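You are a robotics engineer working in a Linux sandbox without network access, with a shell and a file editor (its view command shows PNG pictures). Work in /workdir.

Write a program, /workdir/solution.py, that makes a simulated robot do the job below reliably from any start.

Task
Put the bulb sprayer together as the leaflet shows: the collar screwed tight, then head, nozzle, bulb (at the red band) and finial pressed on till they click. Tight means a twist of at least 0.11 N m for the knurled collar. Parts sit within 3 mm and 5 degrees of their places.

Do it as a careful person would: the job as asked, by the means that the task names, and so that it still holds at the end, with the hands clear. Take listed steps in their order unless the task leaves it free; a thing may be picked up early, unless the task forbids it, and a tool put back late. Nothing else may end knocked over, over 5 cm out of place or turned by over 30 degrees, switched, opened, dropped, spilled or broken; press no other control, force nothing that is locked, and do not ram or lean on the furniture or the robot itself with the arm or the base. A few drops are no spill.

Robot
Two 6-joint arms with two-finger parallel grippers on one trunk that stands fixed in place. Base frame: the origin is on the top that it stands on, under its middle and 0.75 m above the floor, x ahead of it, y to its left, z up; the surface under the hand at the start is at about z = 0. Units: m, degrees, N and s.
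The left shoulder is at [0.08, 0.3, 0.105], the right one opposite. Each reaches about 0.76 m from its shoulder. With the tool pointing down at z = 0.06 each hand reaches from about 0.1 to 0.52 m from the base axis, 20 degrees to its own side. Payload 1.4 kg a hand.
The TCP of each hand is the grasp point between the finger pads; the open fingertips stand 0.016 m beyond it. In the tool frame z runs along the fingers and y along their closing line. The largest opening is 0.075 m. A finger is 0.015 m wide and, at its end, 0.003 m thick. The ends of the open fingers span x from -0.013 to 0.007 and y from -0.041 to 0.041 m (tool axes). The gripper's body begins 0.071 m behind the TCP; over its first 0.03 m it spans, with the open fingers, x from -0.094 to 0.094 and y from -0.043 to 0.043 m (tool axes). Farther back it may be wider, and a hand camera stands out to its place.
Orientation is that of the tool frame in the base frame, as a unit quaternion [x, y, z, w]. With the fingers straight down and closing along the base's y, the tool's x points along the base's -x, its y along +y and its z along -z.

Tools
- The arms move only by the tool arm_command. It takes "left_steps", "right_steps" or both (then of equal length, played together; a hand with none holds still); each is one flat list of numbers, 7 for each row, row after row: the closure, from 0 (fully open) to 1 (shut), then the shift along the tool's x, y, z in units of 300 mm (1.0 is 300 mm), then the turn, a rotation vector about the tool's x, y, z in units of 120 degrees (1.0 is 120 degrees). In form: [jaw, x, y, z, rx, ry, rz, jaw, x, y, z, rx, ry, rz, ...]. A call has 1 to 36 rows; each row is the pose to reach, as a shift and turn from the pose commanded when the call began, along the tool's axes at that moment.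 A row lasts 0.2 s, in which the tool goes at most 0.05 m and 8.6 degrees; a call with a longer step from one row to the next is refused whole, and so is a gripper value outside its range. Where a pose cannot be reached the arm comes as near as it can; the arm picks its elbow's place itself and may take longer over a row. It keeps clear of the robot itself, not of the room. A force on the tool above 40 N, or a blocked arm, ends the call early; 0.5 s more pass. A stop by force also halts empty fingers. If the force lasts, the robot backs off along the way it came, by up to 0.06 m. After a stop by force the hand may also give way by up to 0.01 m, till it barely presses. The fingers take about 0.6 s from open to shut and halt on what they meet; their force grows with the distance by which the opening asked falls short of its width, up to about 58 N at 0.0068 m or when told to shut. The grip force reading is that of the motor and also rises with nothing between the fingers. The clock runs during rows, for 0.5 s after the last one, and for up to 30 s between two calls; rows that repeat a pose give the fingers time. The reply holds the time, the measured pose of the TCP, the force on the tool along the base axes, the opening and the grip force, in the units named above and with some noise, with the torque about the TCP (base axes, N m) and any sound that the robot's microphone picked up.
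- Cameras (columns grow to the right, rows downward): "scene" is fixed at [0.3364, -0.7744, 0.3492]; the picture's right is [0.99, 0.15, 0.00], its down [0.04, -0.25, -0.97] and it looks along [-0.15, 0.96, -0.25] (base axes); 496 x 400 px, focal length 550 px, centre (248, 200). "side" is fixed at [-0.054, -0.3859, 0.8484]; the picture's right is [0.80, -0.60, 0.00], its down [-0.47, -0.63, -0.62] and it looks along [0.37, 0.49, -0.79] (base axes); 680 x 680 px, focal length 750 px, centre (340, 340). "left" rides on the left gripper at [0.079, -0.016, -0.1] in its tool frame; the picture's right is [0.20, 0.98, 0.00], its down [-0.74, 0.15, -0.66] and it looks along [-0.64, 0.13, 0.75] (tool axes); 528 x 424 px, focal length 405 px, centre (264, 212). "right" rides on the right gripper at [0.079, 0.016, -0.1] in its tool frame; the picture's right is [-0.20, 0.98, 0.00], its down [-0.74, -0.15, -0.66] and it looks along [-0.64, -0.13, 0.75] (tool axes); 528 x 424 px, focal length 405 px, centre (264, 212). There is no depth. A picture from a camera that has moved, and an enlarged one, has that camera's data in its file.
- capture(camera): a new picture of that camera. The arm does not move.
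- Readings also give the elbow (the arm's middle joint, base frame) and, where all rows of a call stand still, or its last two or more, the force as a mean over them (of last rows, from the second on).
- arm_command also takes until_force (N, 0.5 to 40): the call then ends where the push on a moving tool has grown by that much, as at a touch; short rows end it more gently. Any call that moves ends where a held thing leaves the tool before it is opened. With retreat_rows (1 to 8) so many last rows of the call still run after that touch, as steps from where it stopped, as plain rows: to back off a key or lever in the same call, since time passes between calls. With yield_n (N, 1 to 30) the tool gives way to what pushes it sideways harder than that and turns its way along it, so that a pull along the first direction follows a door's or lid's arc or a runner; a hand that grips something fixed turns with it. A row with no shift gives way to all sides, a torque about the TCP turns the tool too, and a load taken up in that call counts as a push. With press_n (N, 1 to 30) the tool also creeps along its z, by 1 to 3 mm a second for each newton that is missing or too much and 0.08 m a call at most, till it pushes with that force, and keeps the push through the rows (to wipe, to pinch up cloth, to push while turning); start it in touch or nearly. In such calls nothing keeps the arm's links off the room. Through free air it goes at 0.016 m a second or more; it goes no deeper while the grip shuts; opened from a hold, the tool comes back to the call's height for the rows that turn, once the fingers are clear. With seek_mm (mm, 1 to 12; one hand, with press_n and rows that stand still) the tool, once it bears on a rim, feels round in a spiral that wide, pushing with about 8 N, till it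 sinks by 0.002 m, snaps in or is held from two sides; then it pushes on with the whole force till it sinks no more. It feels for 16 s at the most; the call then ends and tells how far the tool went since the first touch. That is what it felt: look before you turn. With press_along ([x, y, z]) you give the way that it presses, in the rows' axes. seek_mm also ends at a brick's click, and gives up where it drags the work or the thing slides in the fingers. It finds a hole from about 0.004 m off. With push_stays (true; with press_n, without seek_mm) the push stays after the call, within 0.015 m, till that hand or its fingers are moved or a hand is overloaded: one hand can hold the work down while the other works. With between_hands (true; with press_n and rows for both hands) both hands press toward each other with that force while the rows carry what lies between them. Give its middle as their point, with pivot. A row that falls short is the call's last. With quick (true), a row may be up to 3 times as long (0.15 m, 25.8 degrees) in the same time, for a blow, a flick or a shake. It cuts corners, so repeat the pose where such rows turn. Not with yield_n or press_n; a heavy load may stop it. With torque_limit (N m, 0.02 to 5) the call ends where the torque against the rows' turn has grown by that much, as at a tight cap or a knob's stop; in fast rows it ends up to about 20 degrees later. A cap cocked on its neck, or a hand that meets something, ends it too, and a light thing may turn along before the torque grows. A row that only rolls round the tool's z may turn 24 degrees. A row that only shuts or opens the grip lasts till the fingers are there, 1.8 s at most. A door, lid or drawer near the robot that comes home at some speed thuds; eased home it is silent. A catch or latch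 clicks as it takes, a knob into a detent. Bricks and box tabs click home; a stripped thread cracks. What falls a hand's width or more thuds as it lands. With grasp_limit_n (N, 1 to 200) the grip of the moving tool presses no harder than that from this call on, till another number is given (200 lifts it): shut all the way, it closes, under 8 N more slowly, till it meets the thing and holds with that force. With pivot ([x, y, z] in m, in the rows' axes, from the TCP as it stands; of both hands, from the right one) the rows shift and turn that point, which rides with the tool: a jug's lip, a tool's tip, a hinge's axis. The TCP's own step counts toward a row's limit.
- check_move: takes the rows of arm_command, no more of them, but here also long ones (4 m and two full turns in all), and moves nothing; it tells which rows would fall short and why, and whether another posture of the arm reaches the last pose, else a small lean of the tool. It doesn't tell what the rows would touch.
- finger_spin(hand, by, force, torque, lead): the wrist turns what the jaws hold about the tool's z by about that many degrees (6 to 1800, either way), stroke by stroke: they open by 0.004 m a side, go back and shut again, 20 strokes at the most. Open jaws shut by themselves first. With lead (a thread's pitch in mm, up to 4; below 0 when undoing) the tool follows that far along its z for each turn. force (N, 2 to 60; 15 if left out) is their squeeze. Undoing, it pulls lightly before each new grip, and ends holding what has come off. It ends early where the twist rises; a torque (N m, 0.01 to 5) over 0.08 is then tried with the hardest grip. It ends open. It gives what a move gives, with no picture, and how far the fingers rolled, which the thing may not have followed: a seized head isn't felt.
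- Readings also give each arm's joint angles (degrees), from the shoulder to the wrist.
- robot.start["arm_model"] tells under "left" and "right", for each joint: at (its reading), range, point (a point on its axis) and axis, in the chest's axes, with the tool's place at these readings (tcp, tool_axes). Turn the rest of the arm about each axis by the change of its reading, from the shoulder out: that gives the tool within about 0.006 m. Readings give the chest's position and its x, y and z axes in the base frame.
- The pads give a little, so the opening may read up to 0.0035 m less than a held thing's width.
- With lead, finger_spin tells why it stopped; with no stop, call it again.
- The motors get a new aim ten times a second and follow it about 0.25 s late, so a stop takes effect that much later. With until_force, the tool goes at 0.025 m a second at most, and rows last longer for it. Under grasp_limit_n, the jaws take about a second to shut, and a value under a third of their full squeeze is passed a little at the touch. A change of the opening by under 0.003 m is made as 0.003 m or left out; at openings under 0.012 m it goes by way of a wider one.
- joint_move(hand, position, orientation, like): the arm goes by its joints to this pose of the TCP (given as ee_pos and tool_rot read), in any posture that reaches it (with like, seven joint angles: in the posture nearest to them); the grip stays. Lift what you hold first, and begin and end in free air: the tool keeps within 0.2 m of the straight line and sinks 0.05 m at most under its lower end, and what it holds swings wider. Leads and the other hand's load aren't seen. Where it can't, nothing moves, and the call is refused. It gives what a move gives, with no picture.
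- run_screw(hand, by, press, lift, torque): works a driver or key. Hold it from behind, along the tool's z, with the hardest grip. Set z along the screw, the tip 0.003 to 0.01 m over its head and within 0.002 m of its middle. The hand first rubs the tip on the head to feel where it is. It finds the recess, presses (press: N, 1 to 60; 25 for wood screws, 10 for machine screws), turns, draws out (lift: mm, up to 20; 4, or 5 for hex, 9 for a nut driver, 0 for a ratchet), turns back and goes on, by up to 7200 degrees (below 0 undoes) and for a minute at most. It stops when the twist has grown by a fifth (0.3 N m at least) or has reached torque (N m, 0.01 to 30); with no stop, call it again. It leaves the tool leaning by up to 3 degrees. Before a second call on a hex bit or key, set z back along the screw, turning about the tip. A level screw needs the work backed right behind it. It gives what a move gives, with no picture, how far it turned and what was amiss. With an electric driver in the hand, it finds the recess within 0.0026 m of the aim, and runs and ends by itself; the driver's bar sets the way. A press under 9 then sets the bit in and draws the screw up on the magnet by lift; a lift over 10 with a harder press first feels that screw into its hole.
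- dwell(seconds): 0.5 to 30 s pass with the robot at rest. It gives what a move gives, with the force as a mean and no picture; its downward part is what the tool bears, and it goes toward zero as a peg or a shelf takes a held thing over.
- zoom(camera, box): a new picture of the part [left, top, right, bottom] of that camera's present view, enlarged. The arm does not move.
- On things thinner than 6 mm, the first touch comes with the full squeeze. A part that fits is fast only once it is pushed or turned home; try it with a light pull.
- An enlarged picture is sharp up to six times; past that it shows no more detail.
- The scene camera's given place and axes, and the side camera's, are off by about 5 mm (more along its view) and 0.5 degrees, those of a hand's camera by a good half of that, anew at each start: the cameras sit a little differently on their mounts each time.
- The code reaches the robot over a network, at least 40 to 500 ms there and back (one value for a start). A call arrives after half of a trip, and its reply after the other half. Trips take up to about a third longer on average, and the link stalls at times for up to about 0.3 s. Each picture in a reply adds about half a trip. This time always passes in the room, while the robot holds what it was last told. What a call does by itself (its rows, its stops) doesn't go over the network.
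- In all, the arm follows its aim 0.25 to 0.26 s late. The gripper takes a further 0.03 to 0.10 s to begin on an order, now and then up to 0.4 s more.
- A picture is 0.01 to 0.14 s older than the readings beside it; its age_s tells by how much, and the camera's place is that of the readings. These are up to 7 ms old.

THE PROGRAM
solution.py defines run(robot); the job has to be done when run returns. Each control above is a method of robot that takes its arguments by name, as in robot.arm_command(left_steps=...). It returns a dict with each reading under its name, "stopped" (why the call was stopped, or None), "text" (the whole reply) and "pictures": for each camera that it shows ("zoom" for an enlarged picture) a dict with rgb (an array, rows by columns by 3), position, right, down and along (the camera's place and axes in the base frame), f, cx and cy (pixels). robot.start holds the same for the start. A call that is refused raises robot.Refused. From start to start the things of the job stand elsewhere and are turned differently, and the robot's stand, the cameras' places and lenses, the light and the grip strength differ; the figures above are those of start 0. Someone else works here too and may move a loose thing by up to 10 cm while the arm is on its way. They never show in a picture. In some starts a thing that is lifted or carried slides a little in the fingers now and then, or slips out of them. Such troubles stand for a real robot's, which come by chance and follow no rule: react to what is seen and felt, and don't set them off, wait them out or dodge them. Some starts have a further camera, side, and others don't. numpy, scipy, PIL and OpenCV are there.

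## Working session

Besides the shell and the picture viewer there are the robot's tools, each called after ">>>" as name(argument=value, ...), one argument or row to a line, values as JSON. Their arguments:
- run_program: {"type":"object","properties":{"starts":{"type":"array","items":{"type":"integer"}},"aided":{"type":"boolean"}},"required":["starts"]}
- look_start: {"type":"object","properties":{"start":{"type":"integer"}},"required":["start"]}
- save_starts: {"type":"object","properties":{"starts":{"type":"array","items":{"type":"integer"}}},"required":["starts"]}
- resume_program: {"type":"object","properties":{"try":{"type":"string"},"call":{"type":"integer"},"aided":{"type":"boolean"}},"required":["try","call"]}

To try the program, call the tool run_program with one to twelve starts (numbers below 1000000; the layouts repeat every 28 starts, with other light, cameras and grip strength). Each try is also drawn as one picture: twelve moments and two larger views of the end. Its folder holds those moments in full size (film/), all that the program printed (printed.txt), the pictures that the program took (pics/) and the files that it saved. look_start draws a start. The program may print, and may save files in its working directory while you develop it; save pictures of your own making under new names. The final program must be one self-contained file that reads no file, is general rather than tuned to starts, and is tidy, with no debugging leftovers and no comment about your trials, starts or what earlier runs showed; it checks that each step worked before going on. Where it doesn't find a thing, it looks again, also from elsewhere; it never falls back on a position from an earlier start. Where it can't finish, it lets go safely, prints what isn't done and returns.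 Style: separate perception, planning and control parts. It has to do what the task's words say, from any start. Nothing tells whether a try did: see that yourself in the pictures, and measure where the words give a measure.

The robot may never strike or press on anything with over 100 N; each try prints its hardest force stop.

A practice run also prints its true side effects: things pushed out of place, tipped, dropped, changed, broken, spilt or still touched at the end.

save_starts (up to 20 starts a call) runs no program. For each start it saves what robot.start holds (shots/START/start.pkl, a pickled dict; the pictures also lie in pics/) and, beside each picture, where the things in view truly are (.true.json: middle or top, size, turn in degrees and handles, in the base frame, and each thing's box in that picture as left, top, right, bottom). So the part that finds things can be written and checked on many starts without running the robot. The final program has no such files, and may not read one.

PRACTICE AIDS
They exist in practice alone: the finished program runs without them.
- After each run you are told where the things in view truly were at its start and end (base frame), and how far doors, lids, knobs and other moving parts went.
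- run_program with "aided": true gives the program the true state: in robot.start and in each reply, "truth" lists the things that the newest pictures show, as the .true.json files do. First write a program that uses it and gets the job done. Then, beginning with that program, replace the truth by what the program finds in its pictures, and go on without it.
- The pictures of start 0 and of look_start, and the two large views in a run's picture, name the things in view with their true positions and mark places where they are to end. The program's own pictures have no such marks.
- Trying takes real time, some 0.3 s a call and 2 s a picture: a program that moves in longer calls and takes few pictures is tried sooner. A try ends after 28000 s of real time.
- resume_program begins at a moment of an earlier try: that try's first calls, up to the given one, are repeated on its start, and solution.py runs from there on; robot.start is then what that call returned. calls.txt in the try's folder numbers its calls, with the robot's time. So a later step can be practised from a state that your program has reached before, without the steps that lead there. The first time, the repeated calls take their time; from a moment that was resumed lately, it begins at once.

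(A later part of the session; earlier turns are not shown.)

```bash
cd /workdir && cat src/b_models.py
```

```text
# ======================================================================================
# Models of the parts and of the gripper
# ======================================================================================

NONE, BRASS, SILVER, GLASS, RED, GREEN, WHITE, WOOD, DARK = range(9)


class Lathe:
    """A turned solid. Its outline is rows of radius and height (mm), from the foot outward and up,
    each with the material of the face that begins there."""

    GRID = 0.25 * MM
    REACH = 0.012

    def __init__(self, rows, placed=np.eye(4)):
        rows = np.array(rows, float)
        self.rz, self.material, self.placed = rows[:, :2] * MM, rows[:, 2].astype(int), placed
        self.along = unit(np.roll(self.rz, -1, 0) - self.rz)
        self.normal = np.column_stack([self.along[:, 1], -self.along[:, 0]])
        self.low = self.rz[:, 1].min() - self.REACH
        size = np.array([self.rz[:, 0].max(), self.rz[:, 1].max() - self.low]) + self.REACH
        cells = np.stack(np.meshgrid(*(np.arange(0, s, self.GRID) for s in size), indexing="ij"), -1) + [0, self.low]
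        nearest, inside = np.full(cells.shape[:2], np.inf), np.zeros(cells.shape[:2], bool)
        for a, b in zip(self.rz, np.roll(self.rz, -1, 0)):
            if a[0] or b[0]:
                share = np.clip((cells - a) @ (b - a) / ((b - a) @ (b - a)), 0, 1)
                nearest = np.minimum(nearest, norm(cells - a - share[..., None] * (b - a)))
            if a[1] != b[1]:
                crossing = a[0] + (cells[..., 1] - a[1]) * (b[0] - a[0]) / (b[1] - a[1])
                inside ^= ((a[1] > cells[..., 1]) != (b[1] > cells[..., 1])) & (cells[..., 0] < crossing)
        self.field = np.where(inside, -nearest, nearest).astype(np.float32)

    def distance(self, points):
        """Signed distance of points (in the part's frame) from the surface."""
        local = (points - self.placed[:3, 3]) @ self.placed[:3, :3]
        r, z = np.hypot(local[..., 0], local[..., 1]) / self.GRID, (local[..., 2] - self.low) / self.GRID
        i, j = np.minimum(r, self.field.shape[0] - 1), np.clip(z, 0, self.field.shape[1] - 1)
        return self.field[(i + 0.5).astype(int), (j + 0.5).astype(int)] + np.hypot(r - i, z - j) * self.GRID

    @staticmethod
    def _spun(rz, phi):
        rz = np.broadcast_to(rz, (len(phi), 2))
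        return np.column_stack([rz[:, 0] * np.cos(phi), rz[:, 0] * np.sin(phi), rz[:, 1]])

    def edges(self, eye, spacing):
        """Edges that an eye (in the part's frame) could see, as rows of point, tangent,
        direction into the face, material of that face and material beyond the edge."""
        eye = (eye - self.placed[:3, 3]) @ self.placed[:3, :3]
        far, bearing = np.hypot(eye[0], eye[1]), np.arctan2(eye[1], eye[0])
        found = []

        def add(rz, phi, tangent, inward, material, beyond):
            found.append(np.column_stack([self._spun(rz, phi), tangent, inward, np.tile([material, beyond], (len(phi), 1))]))

        for i, (r, z) in enumerate(self.rz):
            before, after = self.material[i - 1], self.material[i]
            end = self.rz[(i + 1) % len(self.rz)]
            if r > 0:
                phi = np.linspace(0, 2 * np.pi, max(12, int(2 * np.pi * r / spacing)), endpoint=False) + bearing
                facing = [self.normal[k, 0] * (far * np.cos(phi - bearing) - r) + self.normal[k, 1] * (eye[2] - z) > 0 for k in (i - 1, i)]
                convex = self.normal[i - 1] @ self.along[i] < 0
                crease = before != after or self.along[i - 1] @ self.along[i] < 0.6
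                for use, way, material, beyond in ((facing[0] & ~facing[1] & convex, -self.along[i - 1], before, NONE),
                                                   (facing[1] & ~facing[0] & convex, self.along[i], after, NONE),
                                                   (facing[0] & facing[1] & crease, self.along[i], after, before)):
                    if material != NONE and use.any():
                        add((r, z), phi[use], self._spun((1, 0), phi[use] + np.pi / 2), self._spun(way, phi[use]), material, beyond)
            nr, nz = self.normal[i]
            if nr > 0.1 and after != NONE and abs(nr * r - nz * (eye[2] - z)) < nr * far:
                count = max(1, int(norm(end - (r, z)) / spacing))
                rz = self.rz[i] + np.outer((np.arange(count) + 0.5) / count, end - self.rz[i])
                for sign in (1, -1):
                    phi = np.full(count, bearing + sign * np.arccos((nr * r - nz * (eye[2] - z)) / (nr * far)))
                    add(rz, phi, self._spun(self.along[i], phi), -self._spun(self.normal[i], phi), after, NONE)
        rows = np.vstack(found) if found else np.zeros((0, 11))
        R = self.placed[:3, :3]
        return np.column_stack([apply(self.placed, rows[:, :3]), rows[:, 3:6] @ R.T, rows[:, 6:9] @ R.T, rows[:, 9:]])

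    def skin(self, spacing):
        """Points spread over the surface, as rows of point, outward normal and material."""
        found = []
        for start, end, normal, material in zip(self.rz, np.roll(self.rz, -1, 0), self.normal, self.material):
            count = max(1, round(norm(end - start) / spacing))
            for k in range(count if start[0] or end[0] else 0):
                rz = start + (end - start) * (k + 0.5) / count
                phi = np.linspace(0, 2 * np.pi, max(4, int(2 * np.pi * rz[0] / spacing)), endpoint=False) + 0.4 * k
                found.append(np.column_stack([apply(self.placed, self._spun(rz, phi)),
                                              self._spun(normal, phi) @ self.placed[:3, :3].T, np.full(len(phi), material)]))
        return np.vstack(found)


class Shape:
    """A rigid thing made of turned solids."""

    def __init__(self, *lathes, spacing=2.5 * MM):
        self.lathes = lathes
        skin = np.vstack([lathe.skin(spacing) for lathe in lathes])
        self.skin = skin[self.distance(skin[:, :3]) > -0.4 * MM]
        self.centre = (self.skin[:, :3].min(0) + self.skin[:, :3].max(0)) / 2 * Z
        self.radius = norm(self.skin[:, :3] - self.centre).max()

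    def distance(self, points):
        return np.min([lathe.distance(points) for lathe in self.lathes], axis=0)

    def edges(self, eye, spacing):
        return np.vstack([lathe.edges(eye, spacing) for lathe in self.lathes])


def rod(radius, low, high, material=NONE, placed=np.eye(4)):
    return Lathe([(0, low, material), (radius, low, material), (radius, high, material), (0, high, NONE)], placed)


# Every part has its axis along z and is put on in the direction -z. The head's red band is at +x.
CROSS_HEIGHT, CROSS_HALF, PIN_LENGTH = 22.2 * MM, 19 * MM, 8 * MM
PIN = [(0, 0, BRASS), (1.8, 0, BRASS), (2.85, 1.8, BRASS)]
SHAPES = {
    "flacon": Shape(Lathe([(0, 0, GLASS), (24.5, 0, GLASS), (34.1, 12.7, GLASS), (35.3, 29.4, GLASS), (27, 48.7, GLASS), (13, 55.7, GLASS),
                           (9.7, 55.7, GLASS), (9.7, 78, GLASS), (5.7, 78, GLASS), (5.7, 60, NONE), (0, 60, NONE)]), spacing=5 * MM),
    "ring": Shape(Lathe([(10.6, 0, SILVER), (15.8, 0, SILVER), (16.7, 3, SILVER), (16.7, 7, SILVER), (15.8, 10, SILVER), (10.6, 10, SILVER)])),
    "tube": Shape(Lathe([(0, -60, NONE), (2, -60, NONE), (2, -6, NONE), (4.8, -6, NONE), (4.8, 0, NONE), (9, 0, WHITE), (9, 2, WHITE),
                         (4.6, 2, BRASS), (4.6, 19, BRASS), (3.6, 20, BRASS), (0, 20, NONE)])),
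    "collar": Shape(Lathe([(10.3, 0, BRASS), (13, 0, BRASS), (13.7, 4, BRASS), (13.7, 12, BRASS), (13, 16, BRASS), (5.6, 16, BRASS),
                           (5.6, 12.8, NONE), (10.3, 12.8, NONE)])),
    "head": Shape(Lathe([(5.4, 0, BRASS), (8.3, 0, BRASS), (9, 0.7, BRASS), (9, 15.2, BRASS), (8.3, 15.9, BRASS), (0, 15.9, NONE),
                         (0, 13, NONE), (5.4, 13, BRASS)]),
                  Lathe([(0, -19, DARK), (3.2, -19, BRASS), (6.9, -19, BRASS), (7.5, -18.4, SILVER), (7.5, -11.8, BRASS), (7.5, 11.8, RED),
                         (7.5, 18.4, BRASS), (6.9, 19, BRASS), (3.2, 19, DARK), (0, 19, NONE)], pose(Z * CROSS_HEIGHT, axes(X, Z))),
                  Lathe([(0, 24, BRASS), (5.8, 24, BRASS), (5.8, 30.8, BRASS), (2.9, 30.8, BRASS), (2.9, 36.6, BRASS), (2, 37.5, BRASS), (0, 37.5, NONE)])),
    "nozzle": Shape(Lathe(PIN + [(2.85, 8, SILVER), (6.5, 8, SILVER), (6.5, 24, SILVER), (2.3, 34, SILVER), (0, 34, NONE)])),
    "bulb": Shape(Lathe(PIN + [(2.85, 8, BRASS), (6.2, 8, BRASS), (6.2, 30, RED), (8, 30, RED), (12.8, 33, RED), (17, 42, RED), (17, 66, RED),
                               (12.6, 75, RED), (8, 78, RED), (6.4, 78, BRASS), (4.6, 83, BRASS), (0, 83, NONE)]), spacing=3.5 * MM),
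    "finial": Shape(Lathe([(3.4, 0, BRASS), (6, 0, BRASS), (6.5, 0.5, BRASS), (6.5, 9, GREEN), (8.5, 13.2, GREEN), (7.2, 19.4, GREEN), (2.1, 26, GREEN),
                           (0, 26, NONE), (0, 8, NONE), (3.4, 8, BRASS)])),
}

BOARD_TOP = 0.009
BOARD_HALF, MAT_HALF = np.array([0.115, 0.28]), np.array([0.107, 0.272])


def box_distance(points, low, high):
    beyond = np.maximum(np.asarray(low) - points, points - np.asarray(high))
    return norm(np.maximum(beyond, 0)) + np.minimum(beyond.max(-1), 0)


def box_points(low, high, spacing):
    """Points on the faces of a box."""
    grid = np.stack(np.meshgrid(*(np.linspace(a, b, 2 + int((b - a) / spacing)) for a, b in zip(low, high))), -1).reshape(-1, 3)
    return grid[box_distance(grid, low, high) > -1e-6]


def balls(points, radius=0.0):
    return np.column_stack([points, np.broadcast_to(radius, len(points))])


# The tube's stand and the two cradles, as boxes (mm) from the middle of the board's top.
STAND = Shape(Lathe([(5.5, 56, WOOD), (13, 56, WOOD), (13, 63, WOOD), (5.5, 63, WOOD)], pose(np.array([45, 220, 0]) * MM)))
FIXTURES = [np.vstack([box_points(np.array(low) * MM, np.array(high) * MM, 3.5 * MM) for low, high in boxes]) for boxes in (
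    [((42, 207, 0), (48, 213, 56)), ((42, 227, 0), (48, 233, 56)), ((33, 208, 56), (57, 232, 63))],
    [((-55, -219, 0), (-35, -205, 11))], [((54, -163, 0), (76, -155, 17))], [((50, -210, 0), (80, -184, 6))])]

# One finger's outline as its camera sees it (mm, tool axes; y counts from the pad outward).
FINGER_OUTLINE = np.array([[7, 23.7, -51], [7, 7.6, -11.8], [7, 2.7, 15], [7, 1.5, 15.5], [7, 0.1, 15.6], [-4.5, 0.2, 15.5],
                           [-16.3, 0.2, 2], [-38.5, 1, -25], [-74.4, 5.3, -41]]) * MM
FINGER_FRONT, FINGER_TIP, FINGER_ROOT, FULL_GAP = 7 * MM, 15.7 * MM, -0.071, 0.075
FINGER_BACK = np.array([[-100, -76, -40, -17, -5], [-46, -41, -25, 2, 15.7]]) * MM
FINGER_THICKNESS = np.array([[-52, -11.8, 15.7], [24, 7.6, 2.7]]) * MM
PALM = np.array([[-100, -48, -85], [10, 48, -55]]) * MM


def finger_distance(points, gap):
    """About how far points (tool frame) lie from the fingers."""
    x, y, z = points[..., 0], np.abs(points[..., 1]) - gap / 2, points[..., 2]
    below = (z - np.interp(x, *FINGER_BACK)) * np.where(x < FINGER_BACK[0, -1], 0.66, 1)
    beyond = np.stack([np.maximum(x - FINGER_FRONT, FINGER_BACK[0, 0] - x), np.maximum(-y, y - np.interp(z, *FINGER_THICKNESS)),
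                       np.maximum(below, FINGER_ROOT - z)], -1)
    return norm(np.maximum(beyond, 0)) + np.minimum(beyond.max(-1), 0)


def finger_points(gap):
    """Points on both fingers (tool frame), close together at the tips."""
    rows = []
    for z in np.array([15.7, 11, 6, 0, -6, -12, -19, -26, -34, -42, -50]) * MM:
        back = np.interp(z, *FINGER_BACK[::-1])
        for x in np.linspace(back, FINGER_FRONT, 3 if z > -0.02 else 5):
            rows += [(x, side * (gap / 2 + y), z) for side in (1, -1) for y in (0, np.interp(z, *FINGER_THICKNESS))]
    return np.array(rows)


def arm_balls(hand):
    """Balls that cover an arm behind its palm: the link that carries each, and its centre and radius."""
    rods = [(0, (0, 0, -70), (0, 0, 0), 55, 2), (1, (0, 0, 60), (0, 0, 264), 43, 5), (2, (5, 0, 25), (5, 0, 25), 55, 1),
            (2, (70, 0, 60), (245, 0, 60), 37, 5),
            (3, (0, 0, -74), (60, 0, -74), 38, 2), (3, (45, 0, -25), (45, 0, -25), 36, 1), (6, (-44, 0, -135), (-44, 0, -100), 38, 2),
            (6, (0, 0, -108), (60, -12 * SIDE[hand], -108), 14, 4), (6, (86, -16 * SIDE[hand], -104), (86, -16 * SIDE[hand], -104), 23, 1)]
    rows = np.vstack([np.column_stack([np.full(count, link), np.linspace(a, b, count) * MM, np.full(count, radius * MM)])
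                      for link, a, b, radius, count in rods])
    return rows[:, 0].astype(int), rows[:, 1:4], rows[:, 4]


ARM_BALLS = {hand: arm_balls(hand) for hand in HANDS}
MAST = np.array([[0, 0, 0.02, 0.06], [-0.01, 0, 0.08, 0.05], [-0.03, 0, 0.14, 0.04], [-0.055, 0, 0.2, 0.04]])


def ball_centres(hand, frames):
    """Centres (..., ball, 3) of an arm's balls for its link frames."""
    links, centres, _ = ARM_BALLS[hand]
    T = np.stack(frames, -3)[..., links, :, :]
    return np.einsum("...kij,kj->...ki", T[..., :3, :3], centres) + T[..., :3, 3]
```

```bash
cd /workdir && cat src/c_percept.py src/d_calib.py
```

```text
# ======================================================================================
# Perception
# ======================================================================================

def ramp(value, low, high):
    return np.clip((value - low) / (high - low), 0, 1)


def sample(image, pixels):
    """Bilinear look-up of an image at pixels (n, m, 2)."""
    pixels = np.ascontiguousarray(pixels, np.float32)
    return cv2.remap(image, pixels[..., 0], pixels[..., 1], cv2.INTER_LINEAR, borderMode=cv2.BORDER_REPLICATE)


class View:
    """A picture with its camera's pose. For a hand's camera, `state` is the arm's state when it was taken."""

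    def __init__(self, picture, hand=None, state=None):
        self.rgb, self.hand, self.state = np.asarray(picture["rgb"]), hand, state
        self.f, self.middle = picture["f"], np.array([picture["cx"], picture["cy"]]) - 0.5
        self.size = np.array(self.rgb.shape[1::-1])
        self.given = pose(picture["position"], axes(picture["along"], np.asarray(picture["right"])))
        self.pose = self.given
        self.grippers = []
        self.cast = np.zeros(2)
        self._materials = None

    def project(self, points):
        local = (points - self.pose[:3, 3]) @ self.pose[:3, :3]
        return local[..., :2] / np.maximum(local[..., 2:], 1e-3) * self.f + self.middle

    def rays(self, pixels):
        flat = (np.asarray(pixels, float) - self.middle) / self.f
        return np.concatenate([flat, np.ones_like(flat[..., :1])], -1) @ self.pose[:3, :3].T

    def on_level(self, pixels, height):
        rays = self.rays(pixels)
        return self.pose[:3, 3] + rays * (height - self.pose[2, 3]) / np.minimum(rays[..., 2:], -1e-3)

    def shows(self, pixels, border=3):
        return ((pixels > border) & (pixels < self.size - 1 - border)).all(-1)

    def scale_at(self, point):
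        """Pixels for each metre at a point."""
        return self.f / max((point - self.pose[:3, 3]) @ self.pose[:3, 2], 0.02)

    def channels(self, blur):
        """Brightness, redness and yellowness; the last two hardly depend on the exposure."""
        logs = np.log(cv2.GaussianBlur(self.rgb.astype(np.float32), (0, 0), blur) + 12)
        return cv2.transform(logs, np.array([[0.33, 0.34, 0.33], [1, -1, 0], [0, 1, -1]], np.float32))

    def materials(self):
        """For each material, how much each pixel looks like it (0 to 1)."""
        if self._materials is None:
            bright, red, yellow = cv2.split(self.channels(0.8))
            red, yellow = red - self.cast[0], yellow - self.cast[1]
            looks = np.zeros((9,) + bright.shape, np.float32)
            plain = ramp(np.hypot(red, yellow), 0.3, 0.15)
            looks[BRASS] = np.maximum(ramp(yellow - 0.9 * np.maximum(red, 0), 0.1, 0.28), 0.7 * ramp(bright, 5.4, 5.5))
            looks[RED] = looks[GLASS] = ramp(red - 1.2 * np.maximum(yellow, 0), 0.12, 0.35)
            looks[GREEN] = ramp(-red, 0.2, 0.35)
            looks[SILVER] = looks[WHITE] = plain * ramp(bright, 4.3, 4.8)
            looks[WOOD] = ramp(yellow, 0.1, 0.2) * ramp(red, 0.05, 0.12)
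            looks[DARK] = ramp(bright, 4.7, 4.3)
            self._materials = looks
        return self._materials

    def looks_like(self, materials, pixels):
        at = np.clip(np.rint(pixels).astype(int), 0, self.size - 1)
        return self.materials()[materials, at[..., 1], at[..., 0]]


RAY_STEPS = np.r_[np.arange(0.6, 8, 0.8), np.geomspace(8.5, 90, 22)] * MM


def hidden(view, points, solids):
    """Whether points are hidden from a view by solids (shape, pose) or by fingers."""
    path = points[:, None] + unit(view.pose[:3, 3] - points)[:, None] * RAY_STEPS[:, None]
    out = np.zeros(len(points), bool)
    for shape, T in solids:
        local = (path - T[:3, 3]) @ T[:3, :3]
        near = norm(local - shape.centre) < shape.radius
        inside = np.zeros(near.shape, bool)
        inside[near] = shape.distance(local[near]) < -0.22 * MM
        out |= inside.any(1)
    for T, gap in view.grippers:
        out |= inside_fingers((path - T[:3, 3]) @ T[:3, :3], gap, 0.5 * MM).any(1)
    return out


@dataclass
class Body:
    """Parts that move as one, with how far (shift and turn, as 6 x 6 information) their pose may be off."""
    members: list
    pose: np.ndarray
    information: np.ndarray
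    reach: float = 3 * MM
    centre: np.ndarray = None
    support: float = 0.0
    colour: float = 0.0
    count: int = 0
    spread: np.ndarray = field(default_factory=lambda: np.zeros((6, 6)))

    def solids(self):
        return [(shape, self.pose @ T) for shape, T in self.members]


def information(shift, turn_degrees):
    """Information matrix for independent errors along and about the base axes."""
    return np.diag(1 / np.r_[np.ones(3) * shift, np.radians(np.ones(3) * turn_degrees)] ** 2)


class Outline:
    """The edges of a body as one view should show them."""

    def __init__(self, view, body, solids, count):
        rows = []
        for shape, T in body.solids():
            spacing = np.clip(max(shape.radius * 12 / count, 3 / view.scale_at(T[:3, 3])), 0.6 * MM, 2.5 * MM)
            local = shape.edges(apply(inverse(T), view.pose[:3, 3]), spacing)
            rows.append(np.column_stack([apply(T, local[:, :3]), local[:, 3:6] @ T[:3, :3].T, local[:, 6:9] @ T[:3, :3].T, local[:, 9:]]))
        rows = np.vstack(rows)
        rows = rows[view.shows(view.project(rows[:, :3]))]
        rows = rows[~hidden(view, rows[:, :3], solids)]
        self.view, self.points = view, rows[:, :3]
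        self.material, self.beyond = rows[:, 9].astype(int), rows[:, 10].astype(int)
        self.pixels = view.project(self.points)
        self.tangents = unit(view.project(self.points + 1e-4 * rows[:, 3:6]) - self.pixels)
        self.normals = self.tangents[:, ::-1] * [1, -1]
        inward = view.project(self.points + 1e-4 * rows[:, 6:9]) - self.pixels
        self.normals *= np.where((self.normals * inward).sum(1) > 0, -1, 1)[:, None]
        self.scale = view.scale_at(self.points.mean(0)) if len(rows) else 1.0

    def strength(self, image, pixels, step):
        """How much each place (n, m, 2) looks like its edge, judged `step` pixels to either side of it."""
        across = self.normals[:, None] * step
        change = sample(image, pixels + across) - sample(image, pixels - across)
        size = norm(change * np.array([1, 1.6, 1.6], np.float32))
        inner = self.view.looks_like(self.material[:, None], pixels - 1.8 * across)
        outer = self.view.looks_like(self.material[:, None], pixels + 1.8 * across)
        same = (self.beyond == self.material)[:, None]
        fits = np.where(same, 0.3 + 0.4 * np.maximum(inner, outer), (0.35 + 0.65 * inner) * (1 - 0.45 * outer))
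        return size / (size + 0.15) * fits * self.view.shows(pixels, 1), size

    def best_shift(self, reach):
        """The shift in the picture, up to `reach` metres, that puts the outline on the most edges."""
        step = max(1.0, reach * self.scale / 14)
        grid = np.stack(np.meshgrid(*[np.arange(-14, 15) * step] * 2), -1).reshape(-1, 2)
        grid = grid[norm(grid) <= reach * self.scale + 1]
        score = self.strength(self.view.channels(max(0.8, 0.5 * step)), self.pixels[:, None] + grid, max(1.0, 0.7 * step))[0].mean(0)
        return grid[np.argmax(score * (1 - 0.15 * (norm(grid) / norm(grid).max()) ** 2))]

    def measure(self, image, reach):
        """For each point the way (pixels, along its normal) to the likeliest edge, and that edge's strength."""
        half = max(2.5, reach * self.scale)
        offsets = np.linspace(-half, half, 2 * int(np.ceil(half / 0.75)) + 1)
        places = self.pixels[:, None] + offsets[:, None] * self.normals[:, None]
        found = [self.strength(image, places + along * self.tangents[:, None], 1.0) for along in (-1.5, 0, 1.5)]
        strength, size = np.mean(found, axis=0)
        peaks = (size[:, 1:-1] >= size[:, :-2]) & (size[:, 1:-1] >= size[:, 2:])
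        rated = strength[:, 1:-1] * peaks
        best = np.argmax(rated * np.exp(-0.8 * (offsets[1:-1] / half) ** 2), axis=1)
        rows = np.arange(len(best))
        a, b, c = (size[rows, best + k] for k in range(3))
        fine = np.clip(0.5 * (a - c) / np.minimum(a - 2 * b + c, -1e-6), -0.5, 0.5)
        return offsets[best + 1] + fine * (offsets[1] - offsets[0]), rated[rows, best]

    def slopes(self, centre):
        """Pixels that each point moves along its normal for a twist about a centre."""
        R = self.view.pose[:3, :3]
        local = (self.points - self.view.pose[:3, 3]) @ R
        sideways = np.column_stack([self.normals, -(self.normals * local[:, :2]).sum(1) / local[:, 2]])
        shift = sideways * (self.view.f / local[:, 2:]) @ R.T
        return np.hstack([shift, np.cross(self.points - centre, shift)])


def colour_match(view, body, solids):
    """How many of the body's surface points the view should show, and the sum of how well their colours agree."""
    seen, total = 0, 0.0
    for shape, T in body.solids():
        points, materials = apply(T, shape.skin[:, :3]), shape.skin[:, 6].astype(int)
        facing = (shape.skin[:, 3:6] @ T[:3, :3].T * unit(view.pose[:3, 3] - points)).sum(1)
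        use = np.flatnonzero((facing > 0.3) & (materials != NONE) & view.shows(view.project(points)))
        use = use[~hidden(view, points[use], solids)]
        seen, total = seen + len(use), total + view.looks_like(materials[use], view.project(points[use])).sum()
    return seen, total


def fit_bodies(views, bodies, others=(), slack=(0.8 * MM, 0.15), count=160):
    """Moves the bodies, and within `slack` the views too, till the bodies' outlines lie on the pictures' edges."""
    for body in bodies:
        if body.centre is None:
            body.centre = np.mean([apply(T, shape.centre) for shape, T in body.solids()], axis=0)
    middle = bodies[0].centre
    movers = [(b, b.pose, b.centre, b.information) for b in bodies] + [(v, v.pose, middle, information(*slack)) for v in views]
    images = [view.channels(0.8) for view in views]
    for reach in (None, 1.5 * MM, 1.0 * MM, 0.7 * MM, 0.45 * MM, 0.3 * MM, 0.3 * MM):
        solids = [solid for body in bodies for solid in body.solids()] + list(others)
        slopes, ways, weights, widths, owners = [], [], [], [], []
        for (b, body), (v, view) in itertools.product(enumerate(bodies), enumerate(views)):
            outline = Outline(view, body, solids, count)
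            if len(outline.points) < 8:
                continue
            if reach is None:
                way, weight = outline.normals @ outline.best_shift(body.reach), np.full(len(outline.points), 0.03)
            else:
                way, weight = outline.measure(images[v], reach)
            slope = np.zeros((len(way), 6 * len(movers)))
            slope[:, 6 * b:6 * b + 6] = outline.slopes(body.centre)
            slope[:, 6 * (len(bodies) + v):6 * (len(bodies) + v + 1)] = -outline.slopes(middle)
            slopes.append(slope)
            ways.append(way)
            weights.append(weight)
            widths.append(np.full(len(way), max(0.7, 0.35 * (reach or body.reach) * outline.scale)))
            owners.append(np.full(len(way), b))
        if not slopes:
            return
        slope, way, weight, width, owner = map(np.concatenate, (slopes, ways, weights, widths, owners))
        prior, pull = np.zeros((6 * len(movers),) * 2), np.zeros(6 * len(movers))
        for k, (mover, first, centre, known) in enumerate(movers):
            prior[6 * k:6 * k + 6, 6 * k:6 * k + 6] = known
            pull[6 * k:6 * k + 6] = known @ twist_between(mover.pose, first, centre)
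        step = np.zeros(len(pull))
        for _ in range(5):
            trust = weight / (width ** 2 + (way - slope @ step) ** 2) * (20 if reach is None else 0.5)
            normal = slope.T @ (slope * trust[:, None]) + prior
            step = np.linalg.solve(normal, slope.T @ (trust * way) + pull)
        for k, (mover, _, centre, _) in enumerate(movers):
            mover.pose = twisted(mover.pose, step[6 * k:6 * k + 6], centre)
    agrees = (np.abs(way - slope @ step) < 1.5 * width) & (weight > 0.12)
    spread = inverse(normal)
    for b, body in enumerate(bodies):
        seen, total = np.sum([colour_match(view, body, solids) for view in views], axis=0)
        body.count, body.colour = int((owner == b).sum()), total / max(seen, 1)
        body.support = agrees[owner == b].sum() / max(body.count, 1)
        body.spread = spread[6 * b:6 * b + 6, 6 * b:6 * b + 6]


@dataclass
class ArmState:
    """What an arm read: joint angles, the way each joint last turned (-1 to 1) and the fingers' gap."""
    hand: str
    q: np.ndarray
    way: np.ndarray
    gap: float


def mat_edges(view):
    """Straight borders between the blue mat and its wooden rim, as pairs of pixels with the mat on their left."""
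    image = view.channels(1.0)
    warmth = np.ascontiguousarray(image[..., 1] + image[..., 2])
    slope = np.dstack([cv2.Sobel(warmth, cv2.CV_32F, *order, scale=0.125) for order in ((1, 0), (0, 1))])
    size = norm(slope)
    pixels = np.argwhere(size > 0.06)[:, ::-1].astype(float)[:30000]
    if len(pixels) < 40:
        return []
    ways = unit(sample(slope, pixels[:, None])[:, 0])
    a, b, c = sample(size, pixels[:, None] + ways[:, None] * np.array([-1, 0, 1])[:, None]).T
    mat, rim = sample(image, pixels[:, None] + ways[:, None] * np.array([-4, 2.5])[:, None]).transpose(1, 0, 2)
    good = (b >= a) & (b > c) & (mat[:, 1] + mat[:, 2] < 0.03) & (rim[:, 1] + rim[:, 2] > 0.25)
    good &= (np.abs(mat[:, 0] - rim[:, 0]) < 0.45) & (mat[:, 0] > 4.3) & view.shows(pixels, 5)
    pixels = (pixels + ways * (0.5 * (a - c) / np.minimum(a - 2 * b + c, -1e-9))[:, None])[good]
    ways, lines, rng = ways[good], [], np.random.default_rng(0)
    while len(pixels) > 40 and len(lines) < 4:
        first, second = rng.integers(len(pixels), size=(2, 200))
        normals = unit((pixels[second] - pixels[first])[:, ::-1] * [1, -1])
        normals *= np.sign((normals * ways[first]).sum(1))[:, None]
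        on = (np.abs(normals @ pixels.T - (normals * pixels[first]).sum(1)[:, None]) < 1) & (normals @ ways.T > 0.9)
        best = np.argmax(on.sum(1))
        if on[best].sum() < 40:
            break
        middle = pixels[on[best]].mean(0)
        along = np.linalg.svd(pixels[on[best]] - middle, full_matrices=False)[2][0]
        along *= np.sign(along @ (normals[best][::-1] * [1, -1]))
        lines.append(middle + np.outer(np.percentile((pixels[on[best]] - middle) @ along, [8, 92]), along))
        keep = (np.abs((pixels - middle) @ (along[::-1] * [1, -1])) > 4)
        pixels, ways = pixels[keep], ways[keep]
    return lines


def gauss_newton(residuals, start, sigma, mean, rounds):
    """Robust least squares with a prior of the given mean and spread on each unknown."""
    x = np.array(start, float)
    for k in range(rounds):
        r = residuals(x)
        J = np.column_stack([(residuals(x + 1e-3 * d) - r) / 1e-3 for d in np.diag(sigma)])
        step, width = np.zeros(len(x)), 2 + 20 * 0.25 ** k
        for _ in range(6):
            trust = 1 / (1 + ((r + J @ step) / width) ** 2)
            step = -np.linalg.solve(J.T @ (J * trust[:, None]) + np.eye(len(x)), J.T @ (trust * r) + (x - mean) / sigma)
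        x += step * sigma
    return x


class Calibration:
    """Turns the arms' readings into true poses. It learns each arm's errors and the board's place
    from the mat's borders, and how each camera sits from the fingers that it sees."""

    # Joint offsets, sag for each N m, play, shift and tilt of the arm's base, and shift and turn of the camera.
    MEAN = np.r_[np.zeros(6), np.radians([0, 0.06, 0.1, 0.48, 1.3, 0]), np.zeros(9), np.radians([0, -0.6]), -0.45 * MM, 0, 0, np.radians([0, -0.36, 0])]
    SIGMA = np.r_[np.radians([1.3] * 6 + [1e-3, 0.04, 0.07, 0.15, 0.5, 1e-3] + [0.1] * 6), [2.5 * MM] * 3, np.radians([0.3, 0.4]),
                  [0.25 * MM] * 3, np.radians([0.2] * 3)]

    def __init__(self):
        self.terms = {hand: self.MEAN.copy() for hand in HANDS}
        self.mount = {hand: camera_mount(hand) for hand in HANDS}
        self.board = None
        self.sights = []

    @staticmethod
    def _levers(state):
        """Tool pose as read, and the twist of the tool for each of the joint terms."""
        J, frames = jacobian(state.hand, state.q)
        tilts = np.hstack([np.cross([X, Y], frames[-1][:3, 3] - BASE[state.hand]), [X, Y]]).T
        return frames[-1], np.hstack([J, J * gravity_torques(J, frames), J * state.way, np.eye(6, 3), tilts])

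    def _mount(self, hand, terms):
        return twisted(self.mount[hand], terms[-6:], 0 * Z)

    def tool(self, state):
        read, levers = self._levers(state)
        return twisted(read, levers @ self.terms[state.hand][:-6], read[:3, 3])

    def camera(self, state):
        return self.tool(state) @ self._mount(state.hand, self.terms[state.hand])

    def joints_for(self, hand, T):
        """The joint readings at which the tool truly has pose T."""
        read = T
        for _ in range(3):
            q = solve_joints(hand, read)
            if np.isnan(q).any():
                return q
            read = T @ inverse(self.tool(ArmState(hand, q, np.zeros(6), 0))) @ read
        return solve_joints(hand, read)

    def rough_joints(self, hand, T):
        """The same for many poses, to a fraction of a degree."""
        terms = self.terms[hand]
        base = twisted(np.eye(4), np.r_[terms[18:23], 0], BASE[hand])
        return solve_joints(hand, inverse(base) @ T) - np.degrees(terms[:6] + terms[6:12] * [0, 5, 3, 0.3, 0, 0])

    def learn_mount(self, views):
        """Fits a camera's place on its hand to the outline of the fingers, the dark that all the views share."""
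        hand, gap = views[0].hand, views[0].state.gap
        grey = cv2.GaussianBlur(np.mean([view.rgb.mean(2) for view in views], axis=0).astype(np.float32), (0, 0), 0.8)
        shares = np.concatenate([k + (np.arange(n) + 0.5) / n for k, n in enumerate((12, 16, 1, 1, 6, 8, 10))])
        points = np.column_stack([np.interp(shares, np.arange(len(FINGER_OUTLINE)), c) for c in FINGER_OUTLINE.T]) + Y * gap / 2
        tangents = np.diff(FINGER_OUTLINE, axis=0)[shares.astype(int)]
        points, tangents = (np.vstack([a, a * [1, -1, 1]]) for a in (points, tangents))
        outward = np.repeat([1, -1], len(shares))[:, None]
        lens = View(dict(rgb=views[0].rgb, f=views[0].f, cx=views[0].middle[0] + 0.5, cy=views[0].middle[1] + 0.5, position=Z, right=X, along=Z))

        def pixels_at(twist, where=points):
            lens.pose = twisted(camera_mount(hand), twist, camera_mount(hand)[:3, 3])
            return lens.project(where)

        twist, sigma = np.zeros(6), np.r_[[2 * MM] * 3, np.radians([0.15] * 3)]
        for reach in (24, 8, 3):
            pixels = pixels_at(twist)
            normals = unit(pixels_at(twist, points + 0.01 * tangents) - pixels)[:, ::-1] * [-1, 1] * outward
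            offsets = np.arange(-reach, reach + 0.1, 0.25)
            rise = np.diff(sample(grey, pixels[:, None] + offsets[:, None] * normals[:, None]), axis=1)
            rise = cv2.GaussianBlur(rise, (9, 1), 1.5)
            edge = pixels + (offsets[np.argmax(rise, axis=1)] + 0.125)[:, None] * normals
            use = lens.shows(pixels, reach) & (rise.max(1) > 2)
            twist = gauss_newton(lambda t: ((pixels_at(t) - edge) * normals).sum(1)[use] / 0.6, twist, sigma, 0, 3)
        self.mount[hand] = twisted(camera_mount(hand), twist, camera_mount(hand)[:3, 3])

    def add(self, view):
        lines = mat_edges(view)
        if lines:
            flat = (np.array(lines) - view.middle) / view.f
            self.sights.append((view.hand, *self._levers(view.state), np.concatenate([flat, np.ones_like(flat[..., :1])], -1), view.f))

    def _cameras(self, terms):
        mounts = {hand: self._mount(hand, terms[hand]) for hand in HANDS}
        twists = np.array([levers @ terms[hand][:-6] for hand, _, levers, _, _ in self.sights])
        read = np.array([sight[1] for sight in self.sights])
        tools = pose(read[:, :3, 3] + twists[:, :3], Rotation.from_rotvec(twists[:, 3:]).as_matrix() @ read[:, :3, :3])
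        return tools @ np.array([mounts[sight[0]] for sight in self.sights])

    def solve(self, rounds=4):
        """Fits all terms and the board's place to the borders seen so far. Returns whether the board is known."""
        if not self.sights:
            return False
        owner = np.concatenate([[k] * len(sight[3]) for k, sight in enumerate(self.sights)])
        rays, focal = np.vstack([sight[3] for sight in self.sights]), np.array([sight[4] for sight in self.sights])[owner]
        cameras = self._cameras(self.terms)[owner]
        ways = rays @ cameras[:, :3, :3].transpose(0, 2, 1)
        ends = (cameras[:, None, :3, 3] + ways * (BOARD_TOP - cameras[:, None, 2:3, 3]) / np.minimum(ways[..., 2:], -1e-3))[..., :2]
        heading = np.degrees(np.arctan2(*(ends[:, 1] - ends[:, 0]).T[::-1])) - 90
        yaw = np.median((heading + 45) % 90 - 45) if self.board is None else self.board[2]
        border = np.rint((heading - yaw) / 90).astype(int) % 4
        outward = turn(Z, yaw + 90.0 * np.arange(4))[:, :2, 0]
        middle_at = (ends.mean(1) * outward[border]).sum(1) - MAT_HALF[border % 2]
        if self.board is None:
            if len(set(border % 2)) < 2:
                return False
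            signed = middle_at * np.where(border < 2, 1, -1)
            self.board = np.r_[np.array([np.median(signed[border % 2 == k]) for k in (0, 1)]) @ outward[:2], yaw]
        use = (np.abs(middle_at - outward[border] @ self.board[:2]) < 0.04) & (np.abs((heading - yaw + 45) % 90 - 45) < 12)
        corners = np.array([[1, -1], [1, 1], [-1, 1], [-1, -1], [1, -1]]) * MAT_HALF

        def residuals(x):
            seen_from = self._cameras(dict(zip(HANDS, x[3:].reshape(2, -1))))[owner]
            world = apply(pose([x[0], x[1], BOARD_TOP], turn(Z, x[2])), np.column_stack([corners, np.zeros(5)]))
            planes = np.cross(world[border] - seen_from[:, :3, 3], world[border + 1] - seen_from[:, :3, 3])
            planes = np.einsum("ni,nij->nj", planes, seen_from[:, :3, :3])
            return (np.einsum("nki,ni->nk", rays, planes) * (focal / norm(planes[:, :2]))[:, None])[use].ravel() / 0.7

        x = gauss_newton(residuals, np.r_[self.board, self.terms["left"], self.terms["right"]], np.r_[0.1, 0.1, 20, self.SIGMA, self.SIGMA],
                         np.r_[self.board, self.MEAN, self.MEAN], rounds)
        self.board, self.terms = x[:3], dict(zip(HANDS, x[3:].reshape(2, -1)))
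        self.misfit = np.median(np.abs(residuals(x))) * 0.7
        return True

    def board_pose(self):
        return pose([*self.board[:2], BOARD_TOP], turn(Z, self.board[2]))
```

```bash
cd /workdir && cat dev/x1.py dev/off.py dev/mk.sh tmp/t16.py tmp/t14.py tmp/summ.py
```

```text
import time,pickle
np.set_printoptions(precision=1,suppress=True,linewidth=170)
def rd(r,h): return pose(r[h+'_ee_pos'],Rotation.from_quat(r[h+'_tool_rot']).as_matrix())
def rows(M,P,jaw):
    out=[]
    for T in P:
        D=inverse(M)@T; out+=[jaw,*(D[:3,3]/0.3),*(np.degrees(Rotation.from_matrix(D[:3,:3]).as_rotvec())/120)]
    return [float(x) for x in out]
def run(robot):
    C={}
    for h in HANDS:
        s=SIDE[h]; p,a,b,c=((0.24,0.13,0.15),-40,-20,0)
        C[h]=pose(np.array(p)*[1,s,1],turn(Z,a*s)@turn(Y,b)@turn(X,-c*s)@DOWN)
        r=robot.joint_move(hand=h,position=[float(x) for x in C[h][:3,3]],orientation=[float(x) for x in Rotation.from_matrix(C[h][:3,:3]).as_quat()])
    for name,d,n,cnt in [('zero',0,1,8),('zero5',0,5,4),('0.3',0.3,1,10),('1',1,1,10),('3in6',3,6,8),('up3',-3,1,8)]:
        for k in range(cnt):
            kw={}
            for h in HANDS:
                kw[h+'_steps']=rows(C[h],[shifted(C[h],-Z*d*MM*(i+1)/n) for i in range(n)],0); C[h]=shifted(C[h],-Z*d*MM)
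            r=robot.arm_command(**kw); print(name,*[x for h in HANDS for x in ((rd(r,h)-C[h])[:3,3]*1000,np.array(r[h+'_ft_force']))])
# offline helpers
import os,sys,glob,pickle,json,time
os.environ.setdefault('OPENBLAS_NUM_THREADS','1')
for f in sorted(glob.glob('/workdir/src/[a-z]_*.py')): exec(compile(open(f).read(),f,'exec'))
np.set_printoptions(precision=4,suppress=True,linewidth=170)
def oldviews(run):
    L=pickle.load(open(run+'/log.pkl','rb')); V=[]; last={}; way={}
    for e in L:
        h=e['cam']; v=View(e['pic'],h); q=solve_joints(h,v.given@inverse(camera_mount(h)))
        w=way.get(h,np.zeros(6)); d=q-last.get(h,q); w=np.where(np.abs(d)>0.5,np.sign(d),w); way[h]=w; last[h]=q
        v.state=ArmState(h,q,w,e['st'][h+'_finger_gap']); v.tag=e['tag']; v.truth=e['st'].get('truth'); V.append(v)
    return V
def draw(view,bodies,others=(),k=1):
    im=cv2.resize(view.rgb,None,fx=k,fy=k,interpolation=cv2.INTER_CUBIC); solids=[s for b in bodies for s in b.solids()]+list(others)
    for b,c in zip(bodies,[(0,255,0),(0,255,255),(255,0,255),(255,255,0)]*5):
        o=Outline(view,b,solids,160)
        for u in (o.pixels+0.5)*k-0.5: cv2.circle(im,tuple(int(x) for x in np.rint(u*16)),14,c,-1,cv2.LINE_AA,4)
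    return im
def sheet(ims,cols,w=None,out='/workdir/tmp/a.png'):
    if w: ims=[cv2.resize(i,(w,int(w*424/528)),interpolation=cv2.INTER_AREA) for i in ims]
    ims=list(ims)
    while len(ims)%cols: ims.append(ims[0]*0)
    cv2.imwrite(out,np.vstack([np.hstack(ims[i:i+cols]) for i in range(0,len(ims),cols)])[:,:,::-1])
def label(im,t): cv2.putText(im,t,(3,20),0,0.6,(0,0,0),4); cv2.putText(im,t,(3,20),0,0.6,(255,255,0),1); return im
#!/bin/bash
# usage: mk.sh [extra files...]  -> solution.py
cd /workdir; cat src/[a-z]_*.py "$@" > solution.py; python3 -m py_compile solution.py && wc -l solution.py
sys_argv=1
import sys; sys.argv=sys.argv[:1]
exec(open('tmp/t10.py').read())
res=fitall(['runs/008_start9'],['tube','nozzle','bulb']); ims=[]
nom={'tube':pose(np.array([45,220,63])*MM),'nozzle':pose(np.array([-45,-211-17,14])*MM,axes(Y,Z)),'bulb':pose(np.array([65,-184+41.5,20])*MM,axes(-Y,Z))}
BOXES=[((42, 207, 0), (48, 213, 56)), ((42, 227, 0), (48, 233, 56)), ((33, 208, 56), (57, 232, 63)),((-55, -219, 0), (-35, -205, 11)), ((54, -163, 0), (76, -155, 17)), ((50, -210, 0), (80, -184, 6))]
for (r,n),(b,W) in res.items():
    B=pose(apply(b.pose,SHAPES[n].centre)-apply(nom[n],SHAPES[n].centre))
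    for v in W:
        im=v.rgb.copy()
        for lo,hi in BOXES:
            C=np.array(list(itertools.product(*zip(lo,hi))))*MM; u=v.project(apply(B,C))
            for i in range(8):
                for k in (1,2,4):
                    if not i&k and np.abs(u).max()<3000: cv2.line(im,tuple(np.rint(u[i]).astype(int).tolist()),tuple(np.rint(u[i|k]).astype(int).tolist()),(0,255,0),1,cv2.LINE_AA)
        ims.append(im)
sheet(ims,3)
exec(open('dev/off.py').read())
def fuse(h,q,M):
    J,fr=jacobian(h,q); W=np.r_[[1/0.11e-3]*3,[1/np.radians(0.06)]*3]
    A=np.vstack([J*W[:,None],np.eye(6)/np.radians(0.04)]); b=np.r_[twist_between(fr[-1],M,fr[-1][:3,3])*W,np.zeros(6)]
    return q+np.degrees(np.linalg.lstsq(A,b,rcond=None)[0])
im=np.full((1200,1560,3),255,np.uint8); row=0
for s in (0,1):
  L=pickle.load(open('runs/010_start%d/log.pkl'%s,'rb'))
  for h in HANDS:
    E=[e for e in L if e['h']==h]; qm=np.array([fuse(h,e['q'],e['M']) for e in E]); qc=np.array([solve_joints(h,e['C']) for e in E]); kind=[e['kind'] for e in E]
    for i in range(1,len(E)):
        if kind[i]=='jm': continue
        for j in range(6):
            x=qc[i,j]-qm[i-1,j]; y=qc[i,j]-qm[i,j]
            cv2.circle(im,(int(j*260+130+np.clip(x,-2,2)*60),int(row*300+150-y*200)),2,{'ac1':(255,0,0),'ac3':(0,0,255),'dw':(0,160,0)}[kind[i]],-1)
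    for j in range(6):
        cv2.line(im,(j*260+5,row*300+150),(j*260+255,row*300+150),(0,0,0)); cv2.line(im,(j*260+130,row*300+50),(j*260+130,row*300+250),(0,0,0))
    row+=1
    print(s,h,[(qc[i]-qm[i]).round(2) for i in range(len(E)) if kind[i]=='jm'])
cv2.imwrite('tmp/a.png',im)
for s in (0,1):
  L=pickle.load(open('runs/010_start%d/log.pkl'%s,'rb'))
  for h in HANDS:
    E=[e for e in L if e['h']==h]; err=np.array([(e['M']-e['C'])[:3,3]*1000 for e in E]); mv=np.array([np.zeros(3)]+[(b['C']-a['C'])[:3,3]*1000 for a,b in zip(E,E[1:])]); kind=np.array([e['kind'] for e in E])
    print(s,h,err.mean(0),err.std(0),'ac1',err[kind=='ac1'].std(0),'ac3',err[kind=='ac3'].std(0),'autocorr',[(np.corrcoef(err[1:,k],err[:-1,k])[0,1]).round(2) for k in range(3)],'vs move',[(np.corrcoef(err[:,k],mv[:,k])[0,1]).round(2) for k in range(3)])
for e,m,k,ee in list(zip(err,mv,kind,E))[:41]: print(k,m.round(1),e.round(1),ee['F'],(solve_joints(h,ee['C'])-fuse(h,ee['q'],ee['M'])).round(2))
import json,glob,pickle,numpy as np
from PIL import Image
for s in range(28):
    T={}
    for f in glob.glob(f'shots/{s}/pics/*.true.json'):
        for t in json.load(open(f))['things']: T[t['name']]=t
    d=pickle.load(open(f'shots/{s}/start.pkl','rb'))
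    print('---',s,list(d['pictures'].keys()), d['left_ee_pos'],d['right_ee_pos'],d['chest position'], d['pictures']['scene']['position'], d['pictures'].get('side',{}).get('position'))
    for n,t in T.items(): print('   ',n.ljust(22),t['centre'],t['size'],t['yaw'],t['tilt'],t['foot_top_z'])
```

```bash
cd /workdir && sed -i 's/out |= inside_fingers((path - T\[:3, 3\]) @ T\[:3, :3\], gap, 0.5 \* MM).any(1)/out |= (finger_distance((path - T[:3, 3]) @ T[:3, :3], gap) < 0.5 * MM).any(1)/' src/c_percept.py && grep -n finger_distance src/c_percept.py && python3 tmp/t16.py && cat tmp/t9.py tmp/t10.py && python3 tmp/summ.py | sed -n 1,40p
```

```text
87:        out |= (finger_distance((path - T[:3, 3]) @ T[:3, :3], gap) < 0.5 * MM).any(1)
runs/008_start9 [0.2631 0.0009 0.1364] 0.23042449696342313 [array([ 1.8, -0.8, -1.5]), array([ 1.4, -1. ,  0.8])]
tube    [-0.6161 -0.1246  2.354 ] 0.2 sup 0.94 col 0.99 n 171 t 0.1
nozzle  [-0.0905  0.0494  1.9716] 90.1 sup 0.87 col 0.96 n 290 t 0.2
bulb    [ 0.295   0.5378 -0.4959] 90.2 sup 0.67 col 0.96 n 319 t 0.2
exec(open('dev/off.py').read())
def load(run):
    V=oldviews(run); c=Calibration()
    C=[v for v in V if v.tag=='cal']
    for h in HANDS: c.learn_mount([v for v in C if v.hand==h][:12])
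    for v in C: c.add(v)
    c.solve(); print(run,c.board,c.misfit,[((c.mount[h]-camera_mount(h))[:3,3]*1000).round(1) for h in HANDS])
    for v in V:
        v.pose=c.camera(v.state); v.grippers=[(c.tool(v.state),v.state.gap)]
    return V,c
if __name__=='__main__':
  out={}
  for run in ['runs/008_start2','runs/008_start9','runs/008_start12']:
    V,c=load(run); out[run]=(V,c)
    T={t['name'].split()[-1]:t for t in V[0].truth}
    ims=[]
    for n in SHAPES:
        for v in [v for v in V if v.tag==n]:
            im=v.rgb.copy()
            if n in T:
                u=v.project(np.array(T[n]['centre'])); cv2.circle(im,tuple(int(x) for x in u),4,(0,255,0),-1)
            ims.append(im)
    sheet(ims,6,264,'tmp/m%d.png'%len(out))
__name__='x'
exec(open('tmp/t9.py').read())
def init(n,t,W):
    S=SHAPES[n]; c=np.array(t['centre'])
    if n in('flacon','ring','tube','collar'): Rs=[np.eye(3)]
    elif n=='nozzle': Rs=[axes(Y,Z)]
    elif n=='bulb': Rs=[axes(-Y,Z)]
    elif t['tilt']==180: Rs=[axes(-Z,X)]
    else: Rs=[turn(Z,a)@turn(X,t['tilt'])@turn(Z,f) for a in range(0,360,10) for f in ((0,180) if n=='head' else (0,))]
    best=None
    for R in Rs:
        b=Body([(S,np.eye(4))],pose(c-R@S.centre,R),information(4*MM,6),reach=5*MM)
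        s=np.sum([colour_match(v,b,[]) for v in W],0) if len(Rs)>1 else (1,1); s=s[1]/max(s[0],1)
        if best is None or s>best[0]: best=(s,b)
    return best[1]
def fitall(runs,names=None):
  res={}
  for run in runs:
    V,c=load(run); T={t['name'].split()[-1]:t for t in V[0].truth}
    for n in names or SHAPES:
        W=[v for v in V if v.tag==n]
        tb=T['board']; G=c.board_pose()@inverse(pose([*tb['centre'][:2],BOARD_TOP],turn(Z,tb['yaw']+90))); T[n]=dict(T[n],centre=apply(G,T[n]['centre']))
        b=init(n,T[n],W); t=time.time()
        fit_bodies(W,[b],slack=(1.5*MM,0.3))
        print(n.ljust(7),(apply(b.pose,SHAPES[n].centre)-T[n]['centre'])*1000,round(angle_between(b.pose[:3,2],Z),1),'sup %.2f col %.2f n %d t %.1f'%(b.support,b.colour,b.count,time.time()-t))
        res[run,n]=(b,W)
  return res
if len(sys.argv)>1:
  res=fitall(['runs/008_start'+sys.argv[1]])
  ims=[draw(v,[b]) for b,W in res.values() for v in W]
  sheet(ims[:12],3,None,'tmp/m1.png'); sheet(ims[12:],3,None,'tmp/m2.png')
--- 0 ['scene', 'right', 'left', 'side'] [0.3984, 0.2973, 0.1318] [0.3984, -0.2978, 0.131] [-0.0001, 0.0, 0.105] [ 0.3364 -0.7744  0.3492] [-0.054  -0.3859  0.8484]
    cut glass flacon       [0.268, 0.074, 0.048] [0.072, 0.068, 0.078] -116.0 0 [0.009, 0.087]
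    fluted neck ring       [0.282, 0.304, 0.013] [0.034, 0.034, 0.01] -62.0 35 [-0.004, 0.03]
    dip tube               [0.306, 0.242, 0.052] [0.018, 0.018, 0.08] -89.0 0 [0.012, 0.092]
    knurled collar         [0.318, 0.152, 0.017] [0.028, 0.028, 0.016] -89.0 0 [0.009, 0.025]
    spray head             [0.263, -0.111, 0.017] [0.038, 0.018, 0.038] 100.0 101 [0.005, 0.03]
    spray nozzle           [0.225, -0.191, 0.023] [0.013, 0.013, 0.034] 167.0 90 [0.017, 0.03]
    netted bulb            [0.335, -0.161, 0.029] [0.034, 0.034, 0.083] 93.0 90 [0.012, 0.046]
    enamel finial          [0.18, 0.274, 0.017] [0.017, 0.017, 0.026] -1.0 99 [0.005, 0.029]
    sprayer leaflet        [0.523, -0.052, 0.133] [0.42, 0.193, 0.265] -88.0 0 [0.0, 0.265]
    sprayer kit board      [0.266, 0.021, 0.036] [0.56, 0.23, 0.072] -89.0 0 [0.0, 0.072]
--- 1 ['scene', 'right', 'left', 'side'] [0.3986, 0.2973, 0.1263] [0.3998, -0.2975, 0.131] [-0.0001, 0.0001, 0.1049] [-0.187  -0.3783  0.751 ] [-0.5019  0.8559  1.2656]
    cut glass flacon       [0.261, 0.075, 0.048] [0.072, 0.068, 0.078] -69.0 0 [0.009, 0.087]
    fluted neck ring       [0.232, 0.203, 0.014] [0.034, 0.034, 0.01] 145.0 0 [0.009, 0.019]
    dip tube               [0.347, 0.305, 0.052] [0.018, 0.018, 0.08] -87.0 0 [0.012, 0.092]
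    knurled collar         [0.378, 0.223, 0.017] [0.028, 0.028, 0.016] -128.0 0 [0.009, 0.025]
    spray head             [0.329, -0.067, 0.017] [0.038, 0.018, 0.038] -29.0 101 [0.005, 0.03]
    spray nozzle           [0.276, -0.13, 0.023] [0.013, 0.013, 0.034] 169.0 90 [0.017, 0.03]
    netted bulb            [0.385, -0.097, 0.029] [0.034, 0.034, 0.083] 94.0 90 [0.012, 0.046]
    enamel finial          [0.214, 0.255, 0.017] [0.017, 0.017, 0.026] -160.0 99 [0.007, 0.028]
    sprayer kit board      [0.312, 0.083, 0.036] [0.56, 0.23, 0.072] -87.0 0 [0.0, 0.072]
    sprayer leaflet        [0.581, -0.023, 0.133] [0.42, 0.193, 0.265] -93.0 0 [0.0, 0.265]
--- 2 ['scene', 'right', 'left', 'side'] [0.3982, 0.2973, 0.1315] [0.3997, -0.2976, 0.1306] [0.0, -0.0, 0.1049] [ 0.3904 -0.7311  0.5148] [-0.1783  0.4454  0.7992]
    cut glass flacon       [0.329, -0.016, 0.048] [0.072, 0.068, 0.078] 141.0 0 [0.009, 0.087]
    fluted neck ring       [0.163, 0.199, 0.014] [0.034, 0.034, 0.01] -91.0 0 [0.009, 0.019]
    dip tube               [0.308, 0.22, 0.052] [0.018, 0.018, 0.08] -90.0 0 [0.012, 0.092]
    knurled collar         [0.33, 0.136, 0.017] [0.028, 0.028, 0.016] -45.0 0 [0.009, 0.025]
    spray head             [0.161, -0.144, 0.017] [0.038, 0.018, 0.038] -14.0 101 [0.005, 0.03]
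    spray nozzle           [0.218, -0.211, 0.023] [0.013, 0.013, 0.034] 166.0 90 [0.017, 0.03]
    netted bulb            [0.328, -0.184, 0.029] [0.034, 0.034, 0.083] 92.0 90 [0.012, 0.046]
    enamel finial          [0.126, 0.243, 0.013] [0.017, 0.017, 0.026] -157.0 180 [0.0, 0.026]
    sprayer leaflet        [0.525, -0.048, 0.133] [0.42, 0.193, 0.265] -93.0 0 [0.0, 0.265]
    sprayer kit board      [0.263, 0.0, 0.036] [0.56, 0.23, 0.072] -90.0 0 [0.0, 0.072]
--- 3 ['scene', 'right', 'left', 'side'] [0.3972, 0.2975, 0.1331] [0.3989, -0.2975, 0.1311] [0.0002, -0.0, 0.105] [-0.2614 -0.5688  0.6612] [-0.3637  0.8219  0.8934]
    cut glass flacon       [0.248, 0.08, 0.048] [0.072, 0.068, 0.078] 142.0 0 [0.009, 0.087]
    fluted neck ring       [0.19, -0.05, 0.014] [0.034, 0.034, 0.01] 25.0 0 [0.009, 0.019]
    dip tube               [0.308, 0.27, 0.052] [0.018, 0.018, 0.08] -90.0 0 [0.012, 0.092]
    knurled collar         [0.319, 0.196, 0.017] [0.028, 0.028, 0.016] 66.0 0 [0.009, 0.025]
    spray head             [0.125, -0.118, 0.008] [0.038, 0.018, 0.038] -79.0 101 [-0.004, 0.021]
    spray nozzle           [0.218, -0.161, 0.023] [0.013, 0.013, 0.034] 166.0 90 [0.017, 0.03]
```

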